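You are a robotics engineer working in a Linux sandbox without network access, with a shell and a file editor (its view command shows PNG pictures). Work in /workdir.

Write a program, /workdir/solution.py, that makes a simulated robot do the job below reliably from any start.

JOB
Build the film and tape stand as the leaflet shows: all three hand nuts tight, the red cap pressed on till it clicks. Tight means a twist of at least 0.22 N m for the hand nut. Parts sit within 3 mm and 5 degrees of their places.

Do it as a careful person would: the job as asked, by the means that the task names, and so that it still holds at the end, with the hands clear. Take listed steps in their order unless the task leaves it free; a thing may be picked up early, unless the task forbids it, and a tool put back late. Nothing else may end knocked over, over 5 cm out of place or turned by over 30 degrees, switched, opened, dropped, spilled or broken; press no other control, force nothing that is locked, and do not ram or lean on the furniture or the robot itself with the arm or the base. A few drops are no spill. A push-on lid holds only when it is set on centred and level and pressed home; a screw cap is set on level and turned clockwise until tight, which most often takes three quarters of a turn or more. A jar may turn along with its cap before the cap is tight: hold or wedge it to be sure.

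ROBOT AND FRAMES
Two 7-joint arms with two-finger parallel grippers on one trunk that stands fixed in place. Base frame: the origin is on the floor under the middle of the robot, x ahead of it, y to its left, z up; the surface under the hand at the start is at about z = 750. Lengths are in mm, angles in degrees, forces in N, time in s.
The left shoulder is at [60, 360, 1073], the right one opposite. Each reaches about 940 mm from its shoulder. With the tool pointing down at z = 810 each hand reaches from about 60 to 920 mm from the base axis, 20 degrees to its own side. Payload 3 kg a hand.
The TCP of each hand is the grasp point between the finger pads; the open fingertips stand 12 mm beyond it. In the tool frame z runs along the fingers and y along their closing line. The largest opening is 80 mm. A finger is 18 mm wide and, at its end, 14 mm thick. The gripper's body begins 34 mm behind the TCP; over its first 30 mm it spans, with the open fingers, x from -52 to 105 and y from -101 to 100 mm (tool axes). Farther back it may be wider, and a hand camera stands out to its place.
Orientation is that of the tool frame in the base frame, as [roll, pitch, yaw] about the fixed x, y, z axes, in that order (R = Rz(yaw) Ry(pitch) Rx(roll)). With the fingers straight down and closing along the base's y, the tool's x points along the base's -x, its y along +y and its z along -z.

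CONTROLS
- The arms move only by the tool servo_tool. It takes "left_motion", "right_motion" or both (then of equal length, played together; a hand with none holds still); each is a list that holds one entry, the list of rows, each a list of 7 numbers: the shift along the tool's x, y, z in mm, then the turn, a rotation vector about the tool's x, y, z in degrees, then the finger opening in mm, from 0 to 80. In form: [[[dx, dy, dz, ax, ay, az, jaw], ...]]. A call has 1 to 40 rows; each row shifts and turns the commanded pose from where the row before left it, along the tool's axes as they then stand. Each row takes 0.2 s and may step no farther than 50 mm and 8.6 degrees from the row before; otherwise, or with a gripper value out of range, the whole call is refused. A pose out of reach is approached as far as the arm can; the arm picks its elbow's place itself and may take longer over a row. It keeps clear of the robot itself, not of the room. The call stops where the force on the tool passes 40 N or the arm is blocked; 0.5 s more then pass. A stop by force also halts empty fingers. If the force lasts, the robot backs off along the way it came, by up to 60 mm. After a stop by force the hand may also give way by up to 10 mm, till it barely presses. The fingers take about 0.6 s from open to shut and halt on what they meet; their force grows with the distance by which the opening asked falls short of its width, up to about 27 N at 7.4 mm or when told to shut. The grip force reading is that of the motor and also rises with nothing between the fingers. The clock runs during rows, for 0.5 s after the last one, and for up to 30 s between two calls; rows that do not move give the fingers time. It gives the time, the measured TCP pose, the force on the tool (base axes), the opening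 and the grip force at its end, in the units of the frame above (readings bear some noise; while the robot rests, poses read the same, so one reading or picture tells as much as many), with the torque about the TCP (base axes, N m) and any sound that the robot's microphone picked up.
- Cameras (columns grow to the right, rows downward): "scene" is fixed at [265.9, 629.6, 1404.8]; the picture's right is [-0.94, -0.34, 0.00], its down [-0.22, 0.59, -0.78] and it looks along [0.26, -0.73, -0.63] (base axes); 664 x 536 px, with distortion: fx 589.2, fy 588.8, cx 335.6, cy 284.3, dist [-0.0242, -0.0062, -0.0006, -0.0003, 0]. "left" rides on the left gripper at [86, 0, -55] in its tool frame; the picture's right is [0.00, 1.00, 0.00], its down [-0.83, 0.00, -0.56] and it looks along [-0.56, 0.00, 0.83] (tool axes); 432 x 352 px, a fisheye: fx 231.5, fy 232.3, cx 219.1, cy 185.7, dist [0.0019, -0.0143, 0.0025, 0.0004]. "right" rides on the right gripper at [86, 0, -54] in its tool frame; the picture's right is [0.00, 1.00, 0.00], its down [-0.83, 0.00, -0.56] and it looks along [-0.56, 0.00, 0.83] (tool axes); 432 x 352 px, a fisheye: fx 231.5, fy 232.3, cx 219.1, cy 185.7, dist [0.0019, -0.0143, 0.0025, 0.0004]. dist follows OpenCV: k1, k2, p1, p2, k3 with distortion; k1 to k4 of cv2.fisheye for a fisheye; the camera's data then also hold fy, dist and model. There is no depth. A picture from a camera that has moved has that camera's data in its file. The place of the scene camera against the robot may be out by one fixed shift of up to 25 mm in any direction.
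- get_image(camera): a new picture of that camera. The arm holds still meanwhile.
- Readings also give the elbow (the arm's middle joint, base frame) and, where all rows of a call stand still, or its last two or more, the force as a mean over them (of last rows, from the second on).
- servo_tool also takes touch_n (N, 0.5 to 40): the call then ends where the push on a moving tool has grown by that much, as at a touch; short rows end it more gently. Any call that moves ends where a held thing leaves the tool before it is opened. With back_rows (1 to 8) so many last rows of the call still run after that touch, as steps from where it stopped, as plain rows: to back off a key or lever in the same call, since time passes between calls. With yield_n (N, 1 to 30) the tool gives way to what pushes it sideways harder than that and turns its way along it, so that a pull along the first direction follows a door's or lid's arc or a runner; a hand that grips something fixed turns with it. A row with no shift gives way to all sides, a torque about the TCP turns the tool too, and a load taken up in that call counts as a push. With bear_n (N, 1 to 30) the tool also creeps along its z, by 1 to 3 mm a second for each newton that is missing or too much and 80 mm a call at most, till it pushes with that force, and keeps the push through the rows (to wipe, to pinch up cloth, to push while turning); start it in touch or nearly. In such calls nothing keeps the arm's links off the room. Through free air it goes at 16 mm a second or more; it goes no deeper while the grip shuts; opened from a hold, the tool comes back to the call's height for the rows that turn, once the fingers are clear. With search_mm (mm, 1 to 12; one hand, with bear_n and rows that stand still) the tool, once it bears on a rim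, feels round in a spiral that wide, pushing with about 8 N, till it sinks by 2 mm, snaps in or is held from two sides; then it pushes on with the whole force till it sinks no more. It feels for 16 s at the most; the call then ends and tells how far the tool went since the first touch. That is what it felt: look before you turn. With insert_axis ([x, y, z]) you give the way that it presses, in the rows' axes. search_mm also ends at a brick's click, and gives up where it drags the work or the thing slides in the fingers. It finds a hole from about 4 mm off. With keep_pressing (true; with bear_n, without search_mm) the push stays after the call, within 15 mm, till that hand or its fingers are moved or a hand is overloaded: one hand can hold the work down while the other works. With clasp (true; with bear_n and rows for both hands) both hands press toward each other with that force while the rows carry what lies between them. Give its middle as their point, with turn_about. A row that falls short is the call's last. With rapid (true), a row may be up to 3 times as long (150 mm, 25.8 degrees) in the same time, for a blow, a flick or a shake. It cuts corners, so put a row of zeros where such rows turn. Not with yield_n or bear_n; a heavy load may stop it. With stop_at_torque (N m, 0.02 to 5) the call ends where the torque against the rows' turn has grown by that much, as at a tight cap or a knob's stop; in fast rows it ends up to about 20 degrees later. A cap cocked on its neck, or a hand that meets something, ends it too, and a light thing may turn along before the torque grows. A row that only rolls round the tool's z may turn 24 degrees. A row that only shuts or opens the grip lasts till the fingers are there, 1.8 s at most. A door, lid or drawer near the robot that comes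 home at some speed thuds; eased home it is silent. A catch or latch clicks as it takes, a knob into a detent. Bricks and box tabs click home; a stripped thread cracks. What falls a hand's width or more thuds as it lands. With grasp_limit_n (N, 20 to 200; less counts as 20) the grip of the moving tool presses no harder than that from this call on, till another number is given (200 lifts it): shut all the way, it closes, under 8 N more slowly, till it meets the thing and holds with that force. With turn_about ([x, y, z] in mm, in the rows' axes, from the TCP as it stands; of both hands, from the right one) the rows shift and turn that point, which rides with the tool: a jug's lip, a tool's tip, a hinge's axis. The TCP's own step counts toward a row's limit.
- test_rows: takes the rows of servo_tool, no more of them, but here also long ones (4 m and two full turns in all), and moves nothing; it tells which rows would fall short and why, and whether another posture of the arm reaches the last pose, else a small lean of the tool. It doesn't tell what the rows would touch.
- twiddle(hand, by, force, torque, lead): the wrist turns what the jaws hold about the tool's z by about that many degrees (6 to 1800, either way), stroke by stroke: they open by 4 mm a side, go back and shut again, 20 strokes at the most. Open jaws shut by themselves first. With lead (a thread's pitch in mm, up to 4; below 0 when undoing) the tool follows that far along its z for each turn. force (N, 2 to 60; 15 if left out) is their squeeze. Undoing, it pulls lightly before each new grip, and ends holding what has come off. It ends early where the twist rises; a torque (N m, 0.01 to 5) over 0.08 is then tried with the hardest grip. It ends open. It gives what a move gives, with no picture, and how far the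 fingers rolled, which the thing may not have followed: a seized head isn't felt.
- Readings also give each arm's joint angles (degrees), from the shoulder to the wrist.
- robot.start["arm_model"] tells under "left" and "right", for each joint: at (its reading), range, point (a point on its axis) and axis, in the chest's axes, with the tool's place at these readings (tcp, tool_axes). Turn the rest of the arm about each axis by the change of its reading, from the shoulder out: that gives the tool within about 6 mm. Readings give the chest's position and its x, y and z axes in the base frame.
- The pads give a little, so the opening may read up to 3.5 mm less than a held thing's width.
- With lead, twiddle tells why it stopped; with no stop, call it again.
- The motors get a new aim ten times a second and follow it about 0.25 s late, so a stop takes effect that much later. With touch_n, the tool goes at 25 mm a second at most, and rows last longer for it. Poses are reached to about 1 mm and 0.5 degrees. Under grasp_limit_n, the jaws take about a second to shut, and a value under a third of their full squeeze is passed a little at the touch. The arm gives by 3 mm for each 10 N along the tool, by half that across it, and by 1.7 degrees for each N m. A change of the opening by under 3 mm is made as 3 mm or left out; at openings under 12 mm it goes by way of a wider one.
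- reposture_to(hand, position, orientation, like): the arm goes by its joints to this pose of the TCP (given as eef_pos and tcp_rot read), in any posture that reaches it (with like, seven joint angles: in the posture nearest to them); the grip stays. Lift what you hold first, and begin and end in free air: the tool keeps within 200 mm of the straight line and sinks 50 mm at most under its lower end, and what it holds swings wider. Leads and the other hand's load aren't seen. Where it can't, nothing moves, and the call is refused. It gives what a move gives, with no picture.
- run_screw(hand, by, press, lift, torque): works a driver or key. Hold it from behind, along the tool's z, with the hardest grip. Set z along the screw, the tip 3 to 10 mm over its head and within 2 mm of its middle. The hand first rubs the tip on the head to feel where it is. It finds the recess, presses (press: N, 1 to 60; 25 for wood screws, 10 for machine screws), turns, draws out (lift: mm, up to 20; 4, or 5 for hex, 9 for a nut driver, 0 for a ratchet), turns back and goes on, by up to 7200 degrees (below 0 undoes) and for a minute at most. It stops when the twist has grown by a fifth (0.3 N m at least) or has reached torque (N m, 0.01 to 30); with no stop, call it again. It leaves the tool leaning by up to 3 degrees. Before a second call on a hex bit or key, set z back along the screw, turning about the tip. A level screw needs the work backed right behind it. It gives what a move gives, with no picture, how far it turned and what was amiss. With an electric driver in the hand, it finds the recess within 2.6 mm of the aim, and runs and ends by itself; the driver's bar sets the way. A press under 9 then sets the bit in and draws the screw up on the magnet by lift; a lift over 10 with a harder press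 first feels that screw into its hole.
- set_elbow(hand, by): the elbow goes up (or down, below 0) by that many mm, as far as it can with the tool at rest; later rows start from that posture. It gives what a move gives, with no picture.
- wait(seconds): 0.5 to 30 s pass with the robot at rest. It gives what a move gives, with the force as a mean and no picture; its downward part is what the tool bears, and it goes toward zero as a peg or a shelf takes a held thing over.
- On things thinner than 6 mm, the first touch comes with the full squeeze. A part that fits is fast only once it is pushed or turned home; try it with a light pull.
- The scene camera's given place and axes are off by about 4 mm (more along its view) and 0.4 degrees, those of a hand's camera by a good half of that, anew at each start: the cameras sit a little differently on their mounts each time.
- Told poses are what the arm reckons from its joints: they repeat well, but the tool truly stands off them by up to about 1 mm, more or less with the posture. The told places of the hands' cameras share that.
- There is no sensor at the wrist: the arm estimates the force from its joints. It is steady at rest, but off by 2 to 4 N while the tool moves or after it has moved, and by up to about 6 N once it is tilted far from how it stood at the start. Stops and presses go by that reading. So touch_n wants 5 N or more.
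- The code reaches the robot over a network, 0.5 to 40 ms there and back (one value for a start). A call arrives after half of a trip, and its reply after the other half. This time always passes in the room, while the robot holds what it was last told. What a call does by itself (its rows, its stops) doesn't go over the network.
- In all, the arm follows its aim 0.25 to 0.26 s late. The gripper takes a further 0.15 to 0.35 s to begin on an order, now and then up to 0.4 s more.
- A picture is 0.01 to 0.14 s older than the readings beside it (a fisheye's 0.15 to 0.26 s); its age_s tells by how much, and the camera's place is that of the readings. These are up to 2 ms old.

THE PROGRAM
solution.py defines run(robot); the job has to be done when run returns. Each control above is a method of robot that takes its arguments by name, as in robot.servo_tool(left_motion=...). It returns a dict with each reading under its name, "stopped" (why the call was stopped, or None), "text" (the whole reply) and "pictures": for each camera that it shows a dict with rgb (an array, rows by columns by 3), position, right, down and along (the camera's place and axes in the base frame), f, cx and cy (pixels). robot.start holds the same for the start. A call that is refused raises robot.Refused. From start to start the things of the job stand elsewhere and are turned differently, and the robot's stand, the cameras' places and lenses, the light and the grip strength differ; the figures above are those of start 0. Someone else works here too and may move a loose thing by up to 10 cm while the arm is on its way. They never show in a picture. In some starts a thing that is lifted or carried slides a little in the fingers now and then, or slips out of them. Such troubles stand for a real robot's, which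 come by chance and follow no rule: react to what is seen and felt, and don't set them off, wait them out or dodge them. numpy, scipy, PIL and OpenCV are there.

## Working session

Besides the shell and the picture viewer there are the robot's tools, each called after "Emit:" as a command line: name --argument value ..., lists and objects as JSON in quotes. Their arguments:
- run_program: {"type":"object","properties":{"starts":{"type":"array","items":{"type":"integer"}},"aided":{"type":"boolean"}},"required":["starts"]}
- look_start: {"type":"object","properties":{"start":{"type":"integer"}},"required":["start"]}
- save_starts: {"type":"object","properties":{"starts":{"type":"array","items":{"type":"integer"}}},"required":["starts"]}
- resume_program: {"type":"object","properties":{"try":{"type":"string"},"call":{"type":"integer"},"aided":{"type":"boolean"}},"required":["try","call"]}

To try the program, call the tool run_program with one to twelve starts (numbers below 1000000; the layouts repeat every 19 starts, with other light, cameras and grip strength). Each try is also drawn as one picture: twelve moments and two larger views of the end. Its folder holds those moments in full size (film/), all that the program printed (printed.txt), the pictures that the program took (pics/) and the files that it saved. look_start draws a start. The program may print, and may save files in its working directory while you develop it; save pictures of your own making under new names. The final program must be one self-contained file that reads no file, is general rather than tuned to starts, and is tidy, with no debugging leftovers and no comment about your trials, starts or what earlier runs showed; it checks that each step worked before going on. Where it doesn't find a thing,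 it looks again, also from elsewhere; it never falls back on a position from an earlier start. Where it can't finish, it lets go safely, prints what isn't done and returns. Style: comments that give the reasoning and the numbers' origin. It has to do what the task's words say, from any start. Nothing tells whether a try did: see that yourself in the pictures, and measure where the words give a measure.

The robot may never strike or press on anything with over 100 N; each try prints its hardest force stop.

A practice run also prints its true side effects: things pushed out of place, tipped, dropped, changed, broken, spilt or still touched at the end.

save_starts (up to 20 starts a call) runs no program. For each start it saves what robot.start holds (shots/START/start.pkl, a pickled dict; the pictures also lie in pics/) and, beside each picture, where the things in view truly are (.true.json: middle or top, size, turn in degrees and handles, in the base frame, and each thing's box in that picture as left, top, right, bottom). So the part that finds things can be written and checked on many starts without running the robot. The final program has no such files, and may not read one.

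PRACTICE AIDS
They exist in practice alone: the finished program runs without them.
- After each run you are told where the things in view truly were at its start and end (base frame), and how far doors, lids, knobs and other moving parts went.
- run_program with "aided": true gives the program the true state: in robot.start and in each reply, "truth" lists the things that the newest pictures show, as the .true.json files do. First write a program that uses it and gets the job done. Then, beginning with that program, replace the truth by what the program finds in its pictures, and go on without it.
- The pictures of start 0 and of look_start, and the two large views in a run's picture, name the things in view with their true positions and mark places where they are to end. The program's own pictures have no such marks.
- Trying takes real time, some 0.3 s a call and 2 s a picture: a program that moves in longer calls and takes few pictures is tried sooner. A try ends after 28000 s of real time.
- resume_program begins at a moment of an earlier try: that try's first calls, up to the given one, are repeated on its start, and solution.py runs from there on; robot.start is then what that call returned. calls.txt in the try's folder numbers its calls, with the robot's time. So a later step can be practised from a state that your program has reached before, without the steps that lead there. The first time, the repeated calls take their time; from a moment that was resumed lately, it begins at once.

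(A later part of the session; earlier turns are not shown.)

Emit:
run_program --starts '[76,77,78,81,82,83,86,87,88,89,90,91]'

```text
start 76: the program ran to its end; ended at 728 s after 364 calls; force stops 1, the hardest at 40 N; side effects: none; picture: runs/045_start76/film.png
truly, at the start (base frame, mm): tape hub middle [494.0, 114.0, 782.0], turned 17.0 degrees; clear tape roll middle [643.0, 255.0, 780.0], turned -136.0 degrees; cover disc middle [513.0, -385.0, 765.0], turned -90.0 degrees; tape hub middle [468.0, 262.0, 782.0], turned 77.0 degrees; red tape roll middle [668.0, 96.0, 780.0], turned -90.0 degrees; cover disc middle [513.0, -509.0, 765.0], turned -90.0 degrees; brake pad middle [825.0, -410.0, 754.0], turned 130.0 degrees; film seat middle [809.0, -505.0, 760.0], turned 152.0 degrees; black film roll middle [665.0, -583.0, 804.0], turned -39.0 degrees; film cone middle [623.0, -358.0, 772.0], turned -90.0 degrees; brass spacer middle [696.0, -146.0, 763.0], turned 25.0 degrees; film guide middle [713.0, -440.0, 806.0], turned -90.0 degrees; pin cap middle [644.0, -158.0, 764.0], turned -131.0 degrees; hand nut middle [633.0, 5.0, 764.0], turned -90.0 degrees; hand nut middle [661.0, -236.0, 764.0], turned 102.0 degrees; hand nut middle [706.0, -50.0, 764.0], turned 162.0 degrees
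truly, at the end (base frame, mm): tape hub middle [522.0, -24.0, 792.0], turned 11.0 degrees; clear tape roll middle [523.0, -24.0, 793.0], turned -134.0 degrees; cover disc middle [523.0, -137.0, 828.0], turned 172.0 degrees; tape hub middle [522.0, -137.0, 792.0], turned 102.0 degrees; red tape roll middle [522.0, -137.0, 793.0], turned -61.0 degrees; cover disc middle [523.0, -24.0, 828.0], turned -79.0 degrees; brake pad middle [537.0, -268.0, 770.0], turned -125.0 degrees; film seat middle [537.0, -267.0, 784.0], turned 146.0 degrees; black film roll middle [536.0, -267.0, 829.0], turned -40.0 degrees; film cone middle [624.0, -358.0, 772.0], turned -77.0 degrees; brass spacer middle [696.0, -146.0, 763.0], turned 25.0 degrees; film guide middle [483.0, -218.0, 816.0], turned -89.0 degrees; pin cap middle [644.0, -158.0, 764.0], turned -131.0 degrees; hand nut middle [633.0, 5.0, 764.0], turned -90.0 degrees; hand nut middle [661.0, -236.0, 764.0], turned 102.0 degrees; hand nut middle [706.0, -50.0, 764.0], turned 162.0 degrees
[9] ! STOP c 215 stopped in row 16 (right hand): the held thing left the tool; the commanded pose is now the measured one
[9] the right hand was stopped in row 16 (right hand): the held thing left the tool; the commanded pose is now the measured one
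[10] ! STOP c 302 stopped in row 6 (right hand): the held thing left the tool; the commanded pose is now the measured one
[10] the film cone has slipped out of the fingers
[10] ! STOP c 362 stopped in row 1 (right hand): the force on the tool passed its limit at 40 N (the readings are from after the stop); the commanded pose is now the me
[10] ! STOP c 363 stopped in row 3 (right hand): the held thing left the tool; the commanded pose is now the measured one
[10] the film cone has slipped out of the fingers
Traceback (most recent call last):
  File "solution.py", line 2008, in run
    try: _run(_Rob(robot))
         ~~~~^^^^^^^^^^^^^
  File "solution.py", line 1926, in run
    job.build()
    ~~~~~~~~~^^
  File "solution.py", line 1908, in build
    self.mount(step)
    ~~~~~~~~~~^^^^^^
  File "solution.py", line 1980, in _mount
    print(f'STEP {len(self.done)} {step[0].name} {step[1]} t={_T[0]:.0f} c{_N[0]} cpu={_tm.process_time():.0f} resume@{_S[0]}');_save(self);return _mt(self,step,*a)
                                                                                                                                                   ~~~^^^^^^^^^^^^^^
  File "solution.py", line 1889, in mount
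    self.free_hand(step)
    ~~~~~~~~~~~~~~^^^^^^
  File "solution.py", line 1861, in free_hand
    hand.move(rest=3)
    ~~~~~~~~~^^^^^^^^
  File "solution.py", line 1945, in _move
    r=_mv(self,*g,**o);_T[0]=r['time_s']
  File "solution.py", line 967, in move
    reply = self.robot.servo_tool(**{self.side + '_motion': [rows[first:first + 40]]}, **options)
  File "solution.py", line 2001, in f
    if n=='servo_tool' and r['stopped'] and 'touch_n' not in k and 'bear_n' not in k or n=='servo_tool' and '40 N' in r['text']: print('! STOP c',_N[0],r['stopped'][:150])
                                                                                                                                                        ~~~~~~~~~~~~^^^^^^
TypeError: 'NoneType' object is not subscriptable
[10] END t 727.0 calls 364 pics 122 cpu 62

start 77: the program ran to its end; ended at 1164 s after 429 calls; force stops 0; side effects: none; picture: runs/045_start77/film.png
truly, at the start (base frame, mm): tape hub middle [493.0, 206.0, 782.0], turned -170.0 degrees; clear tape roll middle [730.0, 335.0, 780.0], turned -88.0 degrees; cover disc middle [468.0, -286.0, 763.0], turned -68.0 degrees; tape hub middle [491.0, 345.0, 782.0], turned -58.0 degrees; red tape roll middle [718.0, 196.0, 780.0], turned -90.0 degrees; cover disc middle [563.0, -409.0, 765.0], turned -90.0 degrees; brake pad middle [760.0, -265.0, 760.0], turned -90.0 degrees; film seat middle [880.0, -357.0, 760.0], turned 73.0 degrees; black film roll middle [665.0, -454.0, 806.0], turned -159.0 degrees; film cone middle [703.0, -175.0, 772.0], turned 89.0 degrees; brass spacer middle [675.0, 57.0, 763.0], turned 80.0 degrees; film guide middle [763.0, -340.0, 806.0], turned -90.0 degrees; pin cap middle [755.0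, -140.0, 764.0], turned 13.0 degrees; hand nut middle [733.0, 76.0, 764.0], turned 76.0 degrees; hand nut middle [692.0, -45.0, 764.0], turned 80.0 degrees; hand nut middle [687.0, -102.0, 764.0], turned 133.0 degrees
truly, at the end (base frame, mm): tape hub middle [500.0, 154.0, 778.0], turned -7.0 degrees; clear tape roll middle [730.0, 335.0, 780.0], turned -88.0 degrees; cover disc middle [468.0, -286.0, 763.0], turned -68.0 degrees; tape hub middle [573.0, -37.0, 792.0], turned -20.0 degrees; red tape roll middle [718.0, 196.0, 780.0], turned -90.0 degrees; cover disc middle [563.0, -409.0, 765.0], turned -90.0 degrees; brake pad middle [587.0, -168.0, 770.0], turned -99.0 degrees; film seat middle [880.0, -357.0, 760.0], turned 73.0 degrees; black film roll middle [665.0, -454.0, 806.0], turned -159.0 degrees; film cone middle [703.0, -175.0, 772.0], turned 89.0 degrees; brass spacer middle [675.0, 57.0, 763.0], turned 80.0 degrees; pin cap middle [755.0, -140.0, 764.0], turned 13.0 degrees; hand nut middle [733.0, 76.0, 764.0], turned 76.0 degrees; hand nut middle [692.0, -45.0, 764.0], turned 80.0 degrees; hand nut middle [687.0, -102.0, 764.0], turned 133.0 degrees; stand base middle [573.0, -40.0, 841.0], turned -90.0 degrees
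[2] ! STOP c 87 stopped in row 12 (left hand): the held thing left the tool; the commanded pose is now the measured one
[2] the left hand was stopped in row 12 (left hand): the held thing left the tool; the commanded pose is now the measured one
[2] no hand gets at the tape hub
[2] no hand gets at the tape hub
[2] no hand gets at the tape hub
[2] no hand gets at the tape hub
[2] no hand gets at the tape hub
[2] no hand gets at the tape hub
[2] stopped, as the tape hub is not home on its post; not done:
[2] END t 1163.8 calls 429 pics 174 cpu 558

start 78: the program ran to its end; ended at 1183 s after 368 calls; force stops 0; side effects: none; picture: runs/045_start78/film.png
truly, at the start (base frame, mm): tape hub middle [584.0, 320.0, 782.0], turned 12.0 degrees; clear tape roll middle [768.0, 378.0, 780.0], turned -90.0 degrees; cover disc middle [522.0, -226.0, 763.0], turned -3.0 degrees; tape hub middle [569.0, 456.0, 781.0], turned 26.0 degrees; red tape roll middle [768.0, 246.0, 780.0], turned -90.0 degrees; cover disc middle [613.0, -359.0, 765.0], turned -90.0 degrees; brake pad middle [851.0, -372.0, 759.0], turned 91.0 degrees; film seat middle [733.0, -295.0, 766.0], turned -90.0 degrees; black film roll middle [739.0, -398.0, 806.0], turned 172.0 degrees; film cone middle [723.0, -208.0, 772.0], turned -90.0 degrees; brass spacer middle [769.0, -137.0, 763.0], turned 44.0 degrees; film guide middle [813.0, -290.0, 806.0], turned -90.0 degrees; pin cap middle [791.0, -87.0, 764.0], turned -161.0 degrees; hand nut middle [802.0, 37.0, 764.0], turned -159.0 degrees; hand nut middle [765.0, -39.0, 764.0], turned -134.0 degrees; hand nut middle [797.0, 120.0, 764.0], turned 15.0 degrees
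truly, at the end (base frame, mm): clear tape roll middle [624.0, 124.0, 793.0], turned -93.0 degrees; cover disc middle [624.0, 13.0, 828.0], turned -82.0 degrees; red tape roll middle [622.0, 11.0, 793.0], turned -175.0 degrees; cover disc middle [623.0, 125.0, 828.0], turned -71.0 degrees; brake pad middle [638.0, -119.0, 770.0], turned 69.0 degrees; film seat middle [637.0, -118.0, 784.0], turned -93.0 degrees; black film roll middle [637.0, -118.0, 829.0], turned 176.0 degrees; film cone middle [637.0, -118.0, 881.0], turned -91.0 degrees; brass spacer middle [637.0, -118.0, 905.0], turned 48.0 degrees; film guide middle [583.0, -69.0, 816.0], turned -45.0 degrees; pin cap middle [583.0, -68.0, 875.0], turned -131.0 degrees; hand nut middle [637.0, -118.0, 920.0], turned -166.0 degrees; hand nut middle [623.0, 125.0, 846.0], turned -134.0 degrees; hand nut middle [623.0, 13.0, 846.0], turned 25.0 degrees; teal t-shirt middle [421.0, -586.0, 787.0], its own corners (two of the hem, then the upper outer ends) [[420.0, -666.0, 752.0], [410.0, -592.0, 751.0], [514.0, -537.0, 751.0], [338.0, -640.0, 751.0]], the middle of its top edge [434.0, -503.0, 755.0], 19% lying open; washcloth middle [630.0, -548.0, 772.0], its own corners [[619.0, -596.0, 753.0], [691.0, -508.0, 753.0], [596.0, -527.0, 789.0], [537.0, -618.0, 753.0]], 28% lying open
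[16] END t 1182.9 calls 368 pics 99 cpu 55

start 81: the program ran to its end; ended at 1115 s after 334 calls; force stops 0; side effects: none; picture: runs/045_start81/film.png
truly, at the start (base frame, mm): tape hub middle [417.0, 121.0, 780.0], turned -46.0 degrees; clear tape roll middle [681.0, 241.0, 780.0], turned -68.0 degrees; cover disc middle [513.0, -385.0, 765.0], turned -90.0 degrees; tape hub middle [480.0, 294.0, 782.0], turned -150.0 degrees; red tape roll middle [668.0, 96.0, 780.0], turned -90.0 degrees; cover disc middle [513.0, -509.0, 765.0], turned -90.0 degrees; brake pad middle [710.0, -365.0, 760.0], turned -90.0 degrees; film seat middle [786.0, -502.0, 760.0], turned -24.0 degrees; black film roll middle [608.0, -545.0, 806.0], turned -84.0 degrees; film cone middle [623.0, -358.0, 772.0], turned -90.0 degrees; brass spacer middle [703.0, -306.0, 763.0], turned -54.0 degrees; film guide middle [713.0, -440.0, 806.0], turned -90.0 degrees; pin cap middle [709.0, -169.0, 764.0], turned 127.0 degrees; hand nut middle [690.0, -246.0, 764.0], turned -51.0 degrees; hand nut middle [709.0, -64.0, 764.0], turned -44.0 degrees; hand nut middle [680.0, 8.0, 764.0], turned -86.0 degrees
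truly, at the end (base frame, mm): clear tape roll middle [522.0, -25.0, 793.0], turned -65.0 degrees; cover disc middle [522.0, -137.0, 828.0], turned -73.0 degrees; red tape roll middle [521.0, -137.0, 793.0], turned -165.0 degrees; cover disc middle [523.0, -25.0, 828.0], turned -89.0 degrees; brake pad middle [537.0, -268.0, 770.0], turned -51.0 degrees; film seat middle [536.0, -267.0, 784.0], turned -23.0 degrees; black film roll middle [537.0, -267.0, 829.0], turned -80.0 degrees; film cone middle [537.0, -267.0, 881.0], turned -93.0 degrees; brass spacer middle [536.0, -268.0, 905.0], turned -51.0 degrees; film guide middle [482.0, -217.0, 816.0], turned -137.0 degrees; pin cap middle [482.0, -218.0, 875.0], turned 109.0 degrees; hand nut middle [537.0, -268.0, 920.0], turned -69.0 degrees; hand nut middle [522.0, -25.0, 846.0], turned -54.0 degrees; hand nut middle [522.0, -137.0, 846.0], turned -149.0 degrees; teal t-shirt middle [321.0, -736.0, 787.0], its own corners (two of the hem, then the upper outer ends) [[321.0, -816.0, 752.0], [310.0, -742.0, 751.0], [415.0, -687.0, 751.0], [239.0, -790.0, 751.0]], the middle of its top edge [334.0, -652.0, 755.0], 19% lying open; washcloth middle [530.0, -698.0, 772.0], its own corners [[519.0, -746.0, 753.0], [591.0, -658.0, 753.0], [496.0, -677.0, 789.0], [437.0, -768.0, 753.0]], 28% lying open
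[16] END t 1115.4 calls 334 pics 92 cpu 50

start 82: the program ran to its end; ended at 1186 s after 361 calls; force stops 0; side effects: none; picture: runs/045_start82/film.png
truly, at the start (base frame, mm): tape hub middle [476.0, 307.0, 782.0], turned -26.0 degrees; clear tape roll middle [652.0, 454.0, 780.0], turned -76.0 degrees; cover disc middle [502.0, -181.0, 765.0], turned -177.0 degrees; tape hub middle [502.0, 464.0, 782.0], turned -60.0 degrees; red tape roll middle [656.0, 302.0, 780.0], turned 15.0 degrees; cover disc middle [513.0, -309.0, 765.0], turned -90.0 degrees; brake pad middle [811.0, -283.0, 754.0], turned -175.0 degrees; film seat middle [614.0, -249.0, 766.0], turned -175.0 degrees; black film roll middle [626.0, -354.0, 806.0], turned -114.0 degrees; film cone middle [623.0, -158.0, 772.0], turned -90.0 degrees; brass spacer middle [629.0, 1.0, 763.0], turned 56.0 degrees; film guide middle [713.0, -240.0, 806.0], turned -90.0 degrees; pin cap middle [621.0, 168.0, 764.0], turned -19.0 degrees; hand nut middle [690.0, 136.0, 764.0], turned 33.0 degrees; hand nut middle [672.0, 66.0, 764.0], turned 172.0 degrees; hand nut middle [717.0, -22.0, 764.0], turned 159.0 degrees
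truly, at the end (base frame, mm): clear tape roll middle [523.0, 175.0, 793.0], turned -75.0 degrees; cover disc middle [522.0, 63.0, 828.0], turned 23.0 degrees; red tape roll middle [523.0, 64.0, 793.0], turned -76.0 degrees; cover disc middle [521.0, 175.0, 828.0], turned -110.0 degrees; brake pad middle [537.0, -68.0, 770.0], turned 143.0 degrees; film seat middle [537.0, -67.0, 784.0], turned -176.0 degrees; black film roll middle [537.0, -67.0, 829.0], turned -115.0 degrees; film cone middle [537.0, -68.0, 881.0], turned -89.0 degrees; brass spacer middle [537.0, -67.0, 905.0], turned 64.0 degrees; film guide middle [482.0, -18.0, 816.0], turned -167.0 degrees; pin cap middle [482.0, -18.0, 875.0], turned -44.0 degrees; hand nut middle [522.0, 175.0, 846.0], turned 20.0 degrees; hand nut middle [522.0, 63.0, 846.0], turned 158.0 degrees; hand nut middle [537.0, -68.0, 920.0], turned -145.0 degrees; teal t-shirt middle [321.0, -536.0, 787.0], its own corners (two of the hem, then the upper outer ends) [[320.0, -616.0, 752.0], [310.0, -542.0, 751.0], [414.0, -487.0, 751.0], [238.0, -590.0, 751.0]], the middle of its top edge [334.0, -452.0, 755.0], 19% lying open; washcloth middle [530.0, -498.0, 772.0], its own corners [[519.0, -546.0, 753.0], [591.0, -458.0, 753.0], [496.0, -477.0, 789.0], [437.0, -568.0, 753.0]], 28% lying open
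[16] END t 1185.7 calls 361 pics 99 cpu 62

start 83: the program ran to its end; ended at 1382 s after 452 calls; force stops 0; side effects: none; picture: runs/045_start83/film.png
truly, at the start (base frame, mm): tape hub middle [594.0, 304.0, 782.0], turned -25.0 degrees; clear tape roll middle [739.0, 399.0, 780.0], turned 88.0 degrees; cover disc middle [516.0, -234.0, 763.0], turned -162.0 degrees; tape hub middle [586.0, 439.0, 782.0], turned -115.0 degrees; red tape roll middle [768.0, 246.0, 780.0], turned -90.0 degrees; cover disc middle [611.0, -384.0, 765.0], turned 71.0 degrees; brake pad middle [901.0, -259.0, 754.0], turned 94.0 degrees; film seat middle [844.0, -372.0, 766.0], turned 32.0 degrees; black film roll middle [725.0, -384.0, 806.0], turned 105.0 degrees; film cone middle [723.0, -208.0, 772.0], turned -90.0 degrees; brass spacer middle [760.0, -34.0, 763.0], turned -162.0 degrees; film guide middle [813.0, -290.0, 806.0], turned -90.0 degrees; pin cap middle [776.0, -105.0, 764.0], turned -127.0 degrees; hand nut middle [820.0, 61.0, 764.0], turned -26.0 degrees; hand nut middle [779.0, 139.0, 764.0], turned -90.0 degrees; hand nut middle [715.0, 2.0, 764.0], turned 87.0 degrees
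truly, at the end (base frame, mm): clear tape roll middle [623.0, 126.0, 793.0], turned 83.0 degrees; cover disc middle [623.0, 13.0, 828.0], turned 153.0 degrees; red tape roll middle [623.0, 14.0, 793.0], turned -55.0 degrees; cover disc middle [623.0, 125.0, 828.0], turned 69.0 degrees; brake pad middle [637.0, -118.0, 770.0], turned 43.0 degrees; film seat middle [637.0, -118.0, 784.0], turned 46.0 degrees; black film roll middle [637.0, -118.0, 829.0], turned 108.0 degrees; film cone middle [637.0, -118.0, 881.0], turned -90.0 degrees; brass spacer middle [637.0, -117.0, 905.0], turned -164.0 degrees; film guide middle [583.0, -67.0, 816.0], turned -45.0 degrees; pin cap middle [583.0, -68.0, 875.0], turned -107.0 degrees; hand nut middle [622.0, 125.0, 846.0], turned -22.0 degrees; hand nut middle [623.0, 13.0, 846.0], turned -145.0 degrees; hand nut middle [637.0, -118.0, 920.0], turned 72.0 degrees; teal t-shirt middle [421.0, -586.0, 787.0], its own corners (two of the hem, then the upper outer ends) [[420.0, -666.0, 752.0], [410.0, -592.0, 751.0], [514.0, -537.0, 751.0], [338.0, -640.0, 751.0]], the middle of its top edge [434.0, -503.0, 755.0], 19% lying open; washcloth middle [630.0, -548.0, 772.0], its own corners [[619.0, -596.0, 753.0], [691.0, -508.0, 753.0], [596.0, -527.0, 789.0], [537.0, -618.0, 753.0]], 28% lying open
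[3] ! STOP c 137 stopped in row 6 (right hand): the held thing left the tool; the commanded pose is now the measured one
[3] the film seat has slipped out of the fingers
[16] END t 1381.8 calls 452 pics 130 cpu 93

start 86: the program ran to its end; ended at 1291 s after 431 calls; force stops 0; side effects: none; picture: runs/045_start86/film.png
truly, at the start (base frame, mm): tape hub middle [477.0, 210.0, 782.0], turned -89.0 degrees; clear tape roll middle [706.0, 355.0, 780.0], turned -149.0 degrees; cover disc middle [513.0, -285.0, 765.0], turned -90.0 degrees; tape hub middle [529.0, 355.0, 782.0], turned -19.0 degrees; red tape roll middle [646.0, 205.0, 780.0], turned -89.0 degrees; cover disc middle [514.0, -447.0, 765.0], turned 108.0 degrees; brake pad middle [763.0, -410.0, 758.0], turned -83.0 degrees; film seat middle [633.0, -345.0, 766.0], turned -90.0 degrees; black film roll middle [658.0, -432.0, 806.0], turned -90.0 degrees; film cone middle [623.0, -258.0, 772.0], turned -90.0 degrees; brass spacer middle [669.0, 117.0, 763.0], turned -147.0 degrees; film guide middle [713.0, -340.0, 806.0], turned -90.0 degrees; pin cap middle [647.0, -124.0, 764.0], turned -104.0 degrees; hand nut middle [717.0, 28.0, 764.0], turned 180.0 degrees; hand nut middle [643.0, 45.0, 764.0], turned 26.0 degrees; hand nut middle [708.0, -45.0, 764.0], turned -40.0 degrees
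truly, at the end (base frame, mm): tape hub middle [522.0, 75.0, 792.0], turned -83.0 degrees; clear tape roll middle [522.0, 75.0, 793.0], turned -149.0 degrees; cover disc middle [522.0, -37.0, 828.0], turned 180.0 degrees; tape hub middle [523.0, -37.0, 792.0], turned 7.0 degrees; red tape roll middle [523.0, -36.0, 793.0], turned -62.0 degrees; cover disc middle [522.0, 75.0, 828.0], turned 94.0 degrees; brake pad middle [537.0, -168.0, 770.0], turned -131.0 degrees; film seat middle [536.0, -168.0, 784.0], turned -92.0 degrees; black film roll middle [536.0, -168.0, 829.0], turned -97.0 degrees; film cone middle [536.0, -168.0, 881.0], turned -88.0 degrees; brass spacer middle [536.0, -168.0, 905.0], turned -159.0 degrees; film guide middle [483.0, -118.0, 816.0], turned -33.0 degrees; pin cap middle [483.0, -118.0, 875.0], turned -90.0 degrees; hand nut middle [537.0, -168.0, 920.0], turned 163.0 degrees; hand nut middle [522.0, -37.0, 846.0], turned 33.0 degrees; hand nut middle [522.0, 75.0, 846.0], turned -58.0 degrees
[15] the hand nut is no longer where it was
[15] the hand nut is no longer where it was
[16] END t 1291.2 calls 431 pics 131 cpu 59

start 87: the program ran to its end; ended at 1365 s after 442 calls; force stops 0; side effects: none; picture: runs/045_start87/film.png
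truly, at the start (base frame, mm): tape hub middle [419.0, 212.0, 780.0], turned 16.0 degrees; clear tape roll middle [733.0, 349.0, 780.0], turned -123.0 degrees; cover disc middle [513.0, -285.0, 765.0], turned -90.0 degrees; tape hub middle [439.0, 343.0, 782.0], turned -73.0 degrees; red tape roll middle [668.0, 196.0, 780.0], turned -90.0 degrees; cover disc middle [513.0, -409.0, 765.0], turned -90.0 degrees; brake pad middle [800.0, -341.0, 754.0], turned -134.0 degrees; film seat middle [626.0, -361.0, 766.0], turned 178.0 degrees; black film roll middle [736.0, -482.0, 804.0], turned 49.0 degrees; film cone middle [634.0, -198.0, 772.0], turned 38.0 degrees; brass spacer middle [614.0, 16.0, 763.0], turned 70.0 degrees; film guide middle [713.0, -340.0, 806.0], turned -90.0 degrees; pin cap middle [691.0, 2.0, 764.0], turned -74.0 degrees; hand nut middle [692.0, -102.0, 764.0], turned 147.0 degrees; hand nut middle [705.0, 80.0, 764.0], turned -124.0 degrees; hand nut middle [623.0, 91.0, 764.0], turned 135.0 degrees
truly, at the end (base frame, mm): clear tape roll middle [524.0, 75.0, 793.0], turned -121.0 degrees; cover disc middle [523.0, -37.0, 828.0], turned 180.0 degrees; red tape roll middle [523.0, -38.0, 793.0], turned -63.0 degrees; cover disc middle [522.0, 74.0, 828.0], turned -79.0 degrees; brake pad middle [537.0, -168.0, 770.0], turned -176.0 degrees; film seat middle [537.0, -168.0, 784.0], turned 178.0 degrees; black film roll middle [537.0, -168.0, 829.0], turned 49.0 degrees; film cone middle [537.0, -168.0, 881.0], turned 32.0 degrees; brass spacer middle [536.0, -168.0, 905.0], turned 58.0 degrees; film guide middle [482.0, -118.0, 816.0], turned -32.0 degrees; pin cap middle [483.0, -118.0, 875.0], turned -61.0 degrees; hand nut middle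 [522.0, 75.0, 846.0], turned 138.0 degrees; hand nut middle [523.0, -37.0, 846.0], turned 168.0 degrees; hand nut middle [537.0, -168.0, 920.0], turned 145.0 degrees; teal t-shirt middle [321.0, -636.0, 787.0], its own corners (two of the hem, then the upper outer ends) [[320.0, -716.0, 752.0], [309.0, -642.0, 751.0], [414.0, -587.0, 751.0], [238.0, -690.0, 751.0]], the middle of its top edge [334.0, -552.0, 755.0], 19% lying open; washcloth middle [530.0, -598.0, 772.0], its own corners [[519.0, -646.0, 753.0], [591.0, -558.0, 753.0], [496.0, -577.0, 789.0], [437.0, -668.0, 753.0]], 28% lying open
[16] END t 1365.0 calls 442 pics 130 cpu 93

start 88: the program ran to its end; ended at 1496 s after 480 calls; force stops 0; side effects: none; picture: runs/045_start88/film.png
truly, at the start (base frame, mm): tape hub middle [531.0, 149.0, 782.0], turned 99.0 degrees; clear tape roll middle [755.0, 293.0, 780.0], turned 67.0 degrees; cover disc middle [563.0, -335.0, 765.0], turned -90.0 degrees; tape hub middle [579.0, 287.0, 782.0], turned 0.0 degrees; red tape roll middle [718.0, 146.0, 780.0], turned -90.0 degrees; cover disc middle [560.0, -483.0, 765.0], turned -154.0 degrees; brake pad middle [760.0, -315.0, 760.0], turned -90.0 degrees; film seat middle [831.0, -398.0, 760.0], turned -24.0 degrees; black film roll middle [683.0, -512.0, 806.0], turned 17.0 degrees; film cone middle [673.0, -308.0, 772.0], turned -90.0 degrees; brass spacer middle [781.0, -19.0, 763.0], turned 11.0 degrees; film guide middle [763.0, -390.0, 806.0], turned -90.0 degrees; pin cap middle [685.0, -206.0, 764.0], turned -116.0 degrees; hand nut middle [686.0, -105.0, 764.0], turned 97.0 degrees; hand nut middle [770.0, -149.0, 764.0], turned 71.0 degrees; hand nut middle [768.0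, -86.0, 764.0], turned -172.0 degrees
truly, at the end (base frame, mm): clear tape roll middle [573.0, 25.0, 793.0], turned 73.0 degrees; cover disc middle [573.0, -88.0, 828.0], turned 168.0 degrees; red tape roll middle [573.0, -88.0, 793.0], turned -176.0 degrees; cover disc middle [572.0, 24.0, 828.0], turned 179.0 degrees; brake pad middle [588.0, -218.0, 770.0], turned -81.0 degrees; film seat middle [587.0, -219.0, 784.0], turned -28.0 degrees; black film roll middle [588.0, -218.0, 829.0], turned 13.0 degrees; film cone middle [588.0, -218.0, 881.0], turned -90.0 degrees; brass spacer middle [588.0, -218.0, 905.0], turned 37.0 degrees; film guide middle [534.0, -169.0, 816.0], turned -95.0 degrees; pin cap middle [533.0, -169.0, 875.0], turned -50.0 degrees; hand nut middle [573.0, -87.0, 846.0], turned 1.0 degrees; hand nut middle [573.0, 25.0, 846.0], turned 56.0 degrees; hand nut middle [588.0, -218.0, 920.0], turned 175.0 degrees; teal t-shirt middle [371.0, -686.0, 787.0], its own corners (two of the hem, then the upper outer ends) [[370.0, -766.0, 752.0], [359.0, -692.0, 751.0], [464.0, -637.0, 751.0], [288.0, -740.0, 751.0]], the middle of its top edge [384.0, -602.0, 755.0], 19% lying open; washcloth middle [580.0, -648.0, 772.0], its own corners [[569.0, -696.0, 753.0], [641.0, -608.0, 753.0], [546.0, -627.0, 789.0], [487.0, -718.0, 753.0]], 28% lying open
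[11] ! STOP c 239 stopped in row 6 (right hand): the held thing left the tool; the commanded pose is now the measured one
[11] the right hand was stopped in row 6 (right hand): the held thing left the tool; the commanded pose is now the measured one
[16] END t 1496.3 calls 480 pics 146 cpu 106

start 89: the program ran to its end; ended at 1125 s after 334 calls; force stops 0; side effects: none; picture: runs/045_start89/film.png
truly, at the start (base frame, mm): tape hub middle [536.0, 172.0, 782.0], turned -40.0 degrees; clear tape roll middle [718.0, 278.0, 780.0], turned -90.0 degrees; cover disc middle [563.0, -335.0, 765.0], turned -90.0 degrees; tape hub middle [544.0, 311.0, 782.0], turned -87.0 degrees; red tape roll middle [718.0, 146.0, 780.0], turned -90.0 degrees; cover disc middle [563.0, -459.0, 765.0], turned -90.0 degrees; brake pad middle [738.0, -314.0, 760.0], turned -157.0 degrees; film seat middle [817.0, -412.0, 764.0], turned 100.0 degrees; black film roll middle [729.0, -495.0, 806.0], turned -54.0 degrees; film cone middle [697.0, -133.0, 772.0], turned 45.0 degrees; brass spacer middle [712.0, -209.0, 763.0], turned 142.0 degrees; film guide middle [763.0, -390.0, 806.0], turned -90.0 degrees; pin cap middle [700.0, -249.0, 764.0], turned -117.0 degrees; hand nut middle [751.0, -9.0, 764.0], turned -129.0 degrees; hand nut middle [726.0, 55.0, 764.0], turned 135.0 degrees; hand nut middle [698.0, -18.0, 764.0], turned -90.0 degrees
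truly, at the end (base frame, mm): tape hub middle [572.0, 25.0, 792.0], turned -40.0 degrees; clear tape roll middle [573.0, 26.0, 793.0], turned -96.0 degrees; cover disc middle [572.0, -87.0, 828.0], turned -96.0 degrees; red tape roll middle [573.0, -87.0, 793.0], turned -155.0 degrees; cover disc middle [572.0, 25.0, 828.0], turned -105.0 degrees; brake pad middle [587.0, -218.0, 770.0], turned -126.0 degrees; film seat middle [586.0, -217.0, 784.0], turned 100.0 degrees; black film roll middle [587.0, -218.0, 829.0], turned -58.0 degrees; film cone middle [587.0, -218.0, 881.0], turned 54.0 degrees; brass spacer middle [586.0, -218.0, 905.0], turned 142.0 degrees; film guide middle [533.0, -168.0, 816.0], turned -29.0 degrees; pin cap middle [533.0, -168.0, 875.0], turned -169.0 degrees; hand nut middle [587.0, -218.0, 920.0], turned -149.0 degrees; hand nut middle [572.0, 25.0, 846.0], turned 120.0 degrees; hand nut middle [572.0, -87.0, 846.0], turned -89.0 degrees; teal t-shirt middle [371.0, -686.0, 787.0], its own corners (two of the hem, then the upper outer ends) [[371.0, -766.0, 752.0], [360.0, -692.0, 751.0], [465.0, -637.0, 751.0], [289.0, -740.0, 751.0]], the middle of its top edge [384.0, -602.0, 755.0], 19% lying open
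[16] END t 1124.9 calls 334 pics 89 cpu 51

start 90: the program ran to its end; ended at 1152 s after 343 calls; force stops 0; side effects: none; picture: runs/045_start90/film.png
truly, at the start (base frame, mm): tape hub middle [523.0, 200.0, 782.0], turned -90.0 degrees; clear tape roll middle [733.0, 327.0, 780.0], turned 166.0 degrees; cover disc middle [513.0, -285.0, 765.0], turned -90.0 degrees; tape hub middle [439.0, 321.0, 782.0], turned 100.0 degrees; red tape roll middle [668.0, 196.0, 780.0], turned -90.0 degrees; cover disc middle [514.0, -454.0, 765.0], turned 96.0 degrees; brake pad middle [637.0, -357.0, 760.0], turned -109.0 degrees; film seat middle [787.0, -405.0, 760.0], turned -119.0 degrees; black film roll middle [669.0, -485.0, 804.0], turned 95.0 degrees; film cone middle [644.0, -220.0, 772.0], turned -90.0 degrees; brass spacer middle [616.0, 23.0, 763.0], turned -10.0 degrees; film guide middle [713.0, -340.0, 806.0], turned -90.0 degrees; pin cap middle [668.0, -39.0, 764.0], turned 100.0 degrees; hand nut middle [633.0, 105.0, 764.0], turned -90.0 degrees; hand nut middle [703.0, 100.0, 764.0], turned -90.0 degrees; hand nut middle [646.0, -79.0, 764.0], turned 180.0 degrees
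truly, at the end (base frame, mm): clear tape roll middle [523.0, 75.0, 793.0], turned 169.0 degrees; cover disc middle [523.0, -36.0, 828.0], turned -83.0 degrees; red tape roll middle [522.0, -37.0, 793.0], turned -62.0 degrees; cover disc middle [523.0, 75.0, 828.0], turned 77.0 degrees; brake pad middle [537.0, -167.0, 770.0], turned -142.0 degrees; film seat middle [537.0, -168.0, 784.0], turned -115.0 degrees; black film roll middle [537.0, -167.0, 829.0], turned 96.0 degrees; film cone middle [537.0, -167.0, 881.0], turned -93.0 degrees; brass spacer middle [537.0, -168.0, 905.0], turned -22.0 degrees; film guide middle [482.0, -118.0, 816.0], turned -33.0 degrees; pin cap middle [483.0, -118.0, 875.0], turned 39.0 degrees; hand nut middle [537.0, -168.0, 920.0], turned -105.0 degrees; hand nut middle [522.0, -37.0, 846.0], turned -146.0 degrees; hand nut middle [522.0, 75.0, 846.0], turned 169.0 degrees; teal t-shirt middle [321.0, -636.0, 787.0], its own corners (two of the hem, then the upper outer ends) [[320.0, -716.0, 752.0], [309.0, -642.0, 751.0], [414.0, -587.0, 751.0], [238.0, -690.0, 751.0]], the middle of its top edge [334.0, -552.0, 755.0], 19% lying open; washcloth middle [530.0, -598.0, 772.0], its own corners [[519.0, -646.0, 753.0], [591.0, -558.0, 753.0], [496.0, -577.0, 789.0], [437.0, -668.0, 753.0]], 28% lying open
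[16] END t 1152.4 calls 343 pics 95 cpu 56

start 91: the program ran to its end; ended at 1147 s after 336 calls; force stops 0; side effects: none; picture: runs/045_start91/film.png
truly, at the start (base frame, mm): tape hub middle [573.0, 150.0, 782.0], turned -90.0 degrees; clear tape roll middle [781.0, 296.0, 780.0], turned 146.0 degrees; cover disc middle [563.0, -335.0, 765.0], turned -90.0 degrees; tape hub middle [500.0, 347.0, 782.0], turned 48.0 degrees; red tape roll middle [718.0, 146.0, 780.0], turned -90.0 degrees; cover disc middle [546.0, -485.0, 765.0], turned -42.0 degrees; brake pad middle [858.0, -346.0, 754.0], turned -180.0 degrees; film seat middle [683.0, -395.0, 766.0], turned -90.0 degrees; black film roll middle [735.0, -500.0, 806.0], turned 48.0 degrees; film cone middle [680.0, -114.0, 772.0], turned -82.0 degrees; brass spacer middle [763.0, -159.0, 763.0], turned 100.0 degrees; film guide middle [763.0, -390.0, 806.0], turned -90.0 degrees; pin cap middle [742.0, -224.0, 764.0], turned -26.0 degrees; hand nut middle [683.0, 55.0, 764.0], turned -90.0 degrees; hand nut middle [741.0, 54.0, 764.0], turned 120.0 degrees; hand nut middle [757.0, -39.0, 764.0], turned 94.0 degrees
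truly, at the end (base frame, mm): clear tape roll middle [572.0, 24.0, 793.0], turned 150.0 degrees; cover disc middle [573.0, -87.0, 828.0], turned 168.0 degrees; red tape roll middle [572.0, -87.0, 793.0], turned -59.0 degrees; cover disc middle [572.0, 24.0, 828.0], turned -43.0 degrees; brake pad middle [587.0, -218.0, 770.0], turned -96.0 degrees; film seat middle [587.0, -219.0, 784.0], turned -93.0 degrees; black film roll middle [587.0, -219.0, 829.0], turned 43.0 degrees; film cone middle [586.0, -218.0, 881.0], turned -103.0 degrees; brass spacer middle [586.0, -218.0, 905.0], turned 100.0 degrees; film guide middle [532.0, -169.0, 816.0], turned -32.0 degrees; pin cap middle [533.0, -168.0, 875.0], turned -68.0 degrees; hand nut middle [587.0, -218.0, 920.0], turned -109.0 degrees; hand nut middle [573.0, -87.0, 846.0], turned 68.0 degrees; hand nut middle [572.0, 25.0, 846.0], turned 82.0 degrees; teal t-shirt middle [371.0, -686.0, 787.0], its own corners (two of the hem, then the upper outer ends) [[370.0, -766.0, 752.0], [359.0, -692.0, 751.0], [464.0, -637.0, 751.0], [288.0, -740.0, 751.0]], the middle of its top edge [384.0, -602.0, 755.0], 19% lying open; washcloth middle [580.0, -648.0, 772.0], its own corners [[569.0, -696.0, 753.0], [641.0, -608.0, 753.0], [546.0, -627.0, 789.0], [487.0, -718.0, 753.0]], 28% lying open
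[16] END t 1146.7 calls 336 pics 91 cpu 53
```

```bash
cd /workdir; W=210 dev/lg 045_start76 9 11 | tail -60
```

```text
STEP 9 film guide pin t=420 c207 cpu=31 resume@206
  grip v61 right film guide m=[ 712.9 -438.8  805.2] ax=[-0.  0.] r=1.15 tcp=[ 712.9 -438.8  851.2] yaw=-68 lean=[-0. -0.] spare=146
    r t=428 c211 touch [ 712.3 -440.   851.5] y-69 F[-1.7 -0.6  1.7] w42.9 g0.1  
    r t=429 c212 jaw [ 712.2 -440.   851.5] y-69 F[-1.8 -0.5  1.9] w19.8 g33.6  
  load v62 foot=[ 1.2  1.5 95.9] ax=[-0.2 -0.4] r=1.11
! STOP c 215 stopped in row 16 (right hand): the held thi LEFT
    r t=435 c215 move [ 430.7 -331.9  904.3] y-48 F[ 0.  -0.5  0.8] w0.0 g26.6  LEFT
the right hand was stopped in row 16 (right hand): the held thi LEFT
    r t=436 c216 jaw [ 430.4 -331.9  904.7] y-48 F[ 0.  -0.8  2.2] w0.0 g26.8  
    r t=438 c217 jaw [ 430.4 -331.9  904.7] y-48 F[-0.1 -1.   2.1] w37.0 g0.0  
  base v63 [ 522.4 -138.2  766.    -0.2] 
  base v64 [ 522.4 -138.2  766.    -0.1] 
  base v65 [ 522.4 -137.7  766.    -0.2] 
RISE None
  reposture None
  anyway v[82, 83, 84, 85, 86] [ 461.1 -349.6  805.4] -> film guide m=[ 461.3 -350.4  805.2] ax=[-0.  0.] r=1.06 t0 e234
  anyway v[87, 88, 89, 90, 91] [ 695.6 -144.6  763.6] -> brass spacer m=[ 695.6 -144.7  762.3] ax=[0. 0.] r=1.23 t0 e207
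SURVEY 7 of 7 [] 
    [('film cone', 622, -356, 772), ('hand nut', 660, -235, 764), ('hand nut', 706, -49, 765), ('hand nut', 633, 5, 764), ('pin cap', 643, -157, 764), ('film guide', 461, -350, 805), ('brass spacer', 696, -145,
  grip v92 right film guide m=[ 461.8 -351.3  805.4] ax=[0. 0.] r=1.06 tcp=[ 461.8 -351.3  851.4] yaw=183 lean=[-0.  0.] spare=402
    r t=573 c285 touch [ 461.7 -352.   852.1] y184 F[1.1 0.  2. ] w42.9 g0.3  
    r t=574 c286 jaw [ 461.6 -352.   852.1] y184 F[1.2 0.2 2.2] w20.8 g33.8  
  load v93 foot=[-0.5 -0.8 96.1] ax=[0.5 0.1] r=1.16
  load v94 foot=[-0.7 -1.1 95.5] ax=[0.5 0.1] r=1.08
  base v94 [ 522.3 -138.8  766.1   -0.1] 
    r t=591 c292 touch [ 482.9 -218.1  862. ] y170 F[-0.2 -0.3  1.1] w20.8 g34.5  T
    r t=592 c293 jaw [ 482.3 -218.2  861.8] y170 F[ 0.8 -0.7  1.2] w38.0 g0.0  
  base v95 [ 521.9 -138.5  766.1   -0.4] 
RISE -1.0
STEP 10 film cone film t=595 c296 cpu=46 resume@295
  grip v96 right film cone m=[ 622.4 -357.4  772.3] ax=[ 0. -0.] r=1.15 tcp=[ 622.4 -357.4  787.8] yaw=172 lean=[ 0. -0.] spare=235
    r t=602 c300 touch [ 621.5 -357.9  787.2] y172 F[0.6 0.2 2.5] w42.6 g0.0  
    r t=604 c301 jaw [ 621.4 -357.9  787.4] y172 F[0.7 0.1 3.5] w21.1 g33.7  
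! STOP c 302 stopped in row 6 (right hand): the held thi LEFT
    r t=605 c302 move [ 620.8 -358.1  837.7] y172 F[ 1.9 -0.9  1.2] w0.0 g26.8  LEFT
the film cone has slipped out of the fingers
    r t=606 c303 jaw [ 620.8 -358.1  837.6] y172 F[ 2.  -0.6  1.3] w0.0 g26.5  
    r t=608 c304 jaw [ 620.8 -358.1  837.6] y172 F[ 1.9 -0.8  1.2] w36.0 g0.0  
  base v97 [ 522.  -138.4  766.1   -0.3] 
  base v98 [ 522.2 -138.2  766.1   -0.2] 
  base v99 [ 522.  -137.4  766.    -0.3] 
RISE None
  reposture None
  anyway v[116, 117, 118, 119, 120] [ 622.5 -356.7  771.5] -> film cone m=[ 622.6 -357.3  772. ] ax=[-0.  -0.1] r=1.15 t0 e376
SURVEY 6 of 6 [] 
    [('hand nut', 660, -235, 765), ('hand nut', 706, -49, 765), ('hand nut', 632, 6, 763), ('brass spacer', 696, -145, 764), ('pin cap', 643, -156, 764), ('film cone', 623, -357, 772)]
  grip v121 right film cone m=[ 622.7 -358.   772. ] ax=[ 0. -0.] r=1.15 tcp=[ 622.7 -358.   787.5] yaw=172 lean=[ 0. -0.] spare=235
    r t=725 c361 touch [ 624.5 -358.6  787.1] y172 F[-0.1 -1.5  2.8] w41.9 g0.4  
! STOP c 362 stopped in row 1 (right hand): the force on the tool passed its limit at 40 N (the readings are from after the stop); the commanded pose is now the me
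    r t=726 c362 jaw [ 624.5 -358.7  787.5] y172 F[ 0.4 -1.5  1.8] w19.8 g34.4  after the stop); the commanded pose is now the measured one 
! STOP c 363 stopped in row 3 (right hand): the held thi LEFT
    r t=727 c363 move [ 622.9 -358.8  813. ] y172 F[ 0.2 -2.5  1.1] w0.0 g26.5  LEFT
the film cone has slipped out of the fingers
END t 727.0 calls 364 pics 122 cpu 62
```

```bash
cd /workdir && W=210 dev/lg 045_start77 2 3 | head -40
```

```text
STEP 2 tape hub clear t=139 c79 cpu=12 resume@78
  grip v28 left tape hub m=[493.5 206.  780.9] ax=[-7.1  0.4] r=1.13 tcp=[490.1 206.2 808.2] yaw=30 lean=[-0.4 -7.2] spare=364
    l t=146 c83 touch [490.1 206.6 808.9] y30 F[-0.3 -0.4 -1. ] w44.1 g0.1  
    l t=148 c84 jaw [490.1 206.6 808.8] y30 F[-0.3 -0.6 -1. ] w19.9 g38.6  
  load v29 foot=[ 0.9  0.9 53.5] ax=[-0.1 -0. ] r=1.05
! STOP c 87 stopped in row 12 (left hand): the held thi LEFT
    l t=153 c87 move [574.7  74.  920.7] y31 F[ 0.6 -0.8 -1.4] w0.0 g29.5  LEFT
the left hand was stopped in row 12 (left hand): the held thi LEFT
    l t=154 c88 jaw [574.7  74.  920.7] y31 F[ 0.7 -0.9 -1.7] w0.0 g30.0  
    l t=156 c89 jaw [574.7  74.  920.7] y31 F[ 0.7 -0.9 -1.6] w38.1 g0.1  
  base v30 [573.6 -40.3 765.9   0.1] 
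  base v31 [573.8 -40.5 765.8   0.1] 
  base v32 [573.4 -40.3 766.   -0.1] 
RISE None
  anyway v[38, 34, 35, 37] [730.  644.7 820. ] -> tape hub m=[698.  644.5 830.7] ax=[33.6  2. ] r=0.56 t144 e-16
  anyway v[38, 34, 37, 35] [585.  644.7 820. ] -> tape hub m=[631.3 649.9 845.4] ax=[-7. 19.] r=0.45 t21 e-11
  anyway v[35, 33, 36, 34] [485.  149.7 786. ] -> tape hub m=[500.4 153.1 777.6] ax=[46.8 18.7] r=1.14 t118 e281
  anyway v[37] [340.  644.7 800. ] -> tape hub m=[337.6 630.2 801.3] ax=[-1.1  4. ] r=0.66 t176 e9
  anyway v[38, 34, 39, 35] [820.  644.7 800. ] -> tape hub m=[769.5 649.3 809.7] ax=[  7.8 -41.9] r=0.20 t48 e-10
    JOINTS [-54.6, 50.8, 78.1, 134.8, -66.2, 55.8, -126.6] []
  anyway v[49, 50, 51, 52, 53] [500.4 153.1 777.6] -> tape hub m=[500.4 153.4 777.8] ax=[47.2 18.8] r=1.13 t117 e476
SURVEY 14 of 14 [] 
    [('red tape roll', 718, 195, 779), ('cover disc', 563, -411, 765), ('clear tape roll', 731, 334, 780), ('black film roll', 666, -457, 805), ('cover disc', 468, -288, 763), ('film cone', 703, -177, 772), ('h
no hand gets at the tape hub
    JOINTS [-54.6, 50.8, 78.1, 134.8, -66.2, 55.8, -126.6] []
    l t=309 c143 jaw [500.1 153.  865.8] y-195 F[ 0.1 -0.7 -0.1] w79.8 g0.0  
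    JOINTS [-54.6, 50.8, 78.1, 134.8, -66.2, 55.8, -126.6] []
    l t=310 c144 jaw [500.1 153.  865.9] y-195 F[ 0.  -0.7 -0.1] w79.8 g0.0  
  reposture None
  base v54 [573.6 -40.4 766.    0. ] 
  base v55 [573.4 -40.3 765.9   0.1] 
  base v56 [573.6 -40.5 766.1  -0.1] 
RISE None
  reposture None
  anyway v[62, 58, 59, 61] [730.  644.5 820. ] -> tape hub m=[692.2 631.9 848. ] ax=[38.   5.4] r=0.57 t138 e-14
  anyway v[62, 58, 61, 59] [590.  644.5 820. ] -> tape hub m=[630.4 628.7 841.4] ax=[-14.6  10. ] r=0.72 t162 e-1
  anyway v[57, 59, 60, 58] [485.  149.5 786. ] -> tape hub m=[500.4 153.2 777.4] ax=[46.7 18.7] r=1.13 t119 e281
  anyway v[61] [340.  644.5 800. ] -> tape hub m=[337.4 630.2 801.5] ax=[-3.9  4.3] r=0.67 t174 e10
  anyway v[70, 66, 71, 65] [ 900.  -630.5  845. ] -> tape hub m=[ 887.5 -632.3  864.9] ax=[ 33.2 -24.1] r=0.61 t134 e-7
  anyway v[73, 74, 75, 76, 77] [500.4 153.2 777.4] -> tape hub m=[500.4 153.5 777.6] ax=[47.  19.1] r=1.11 t118 e468
```

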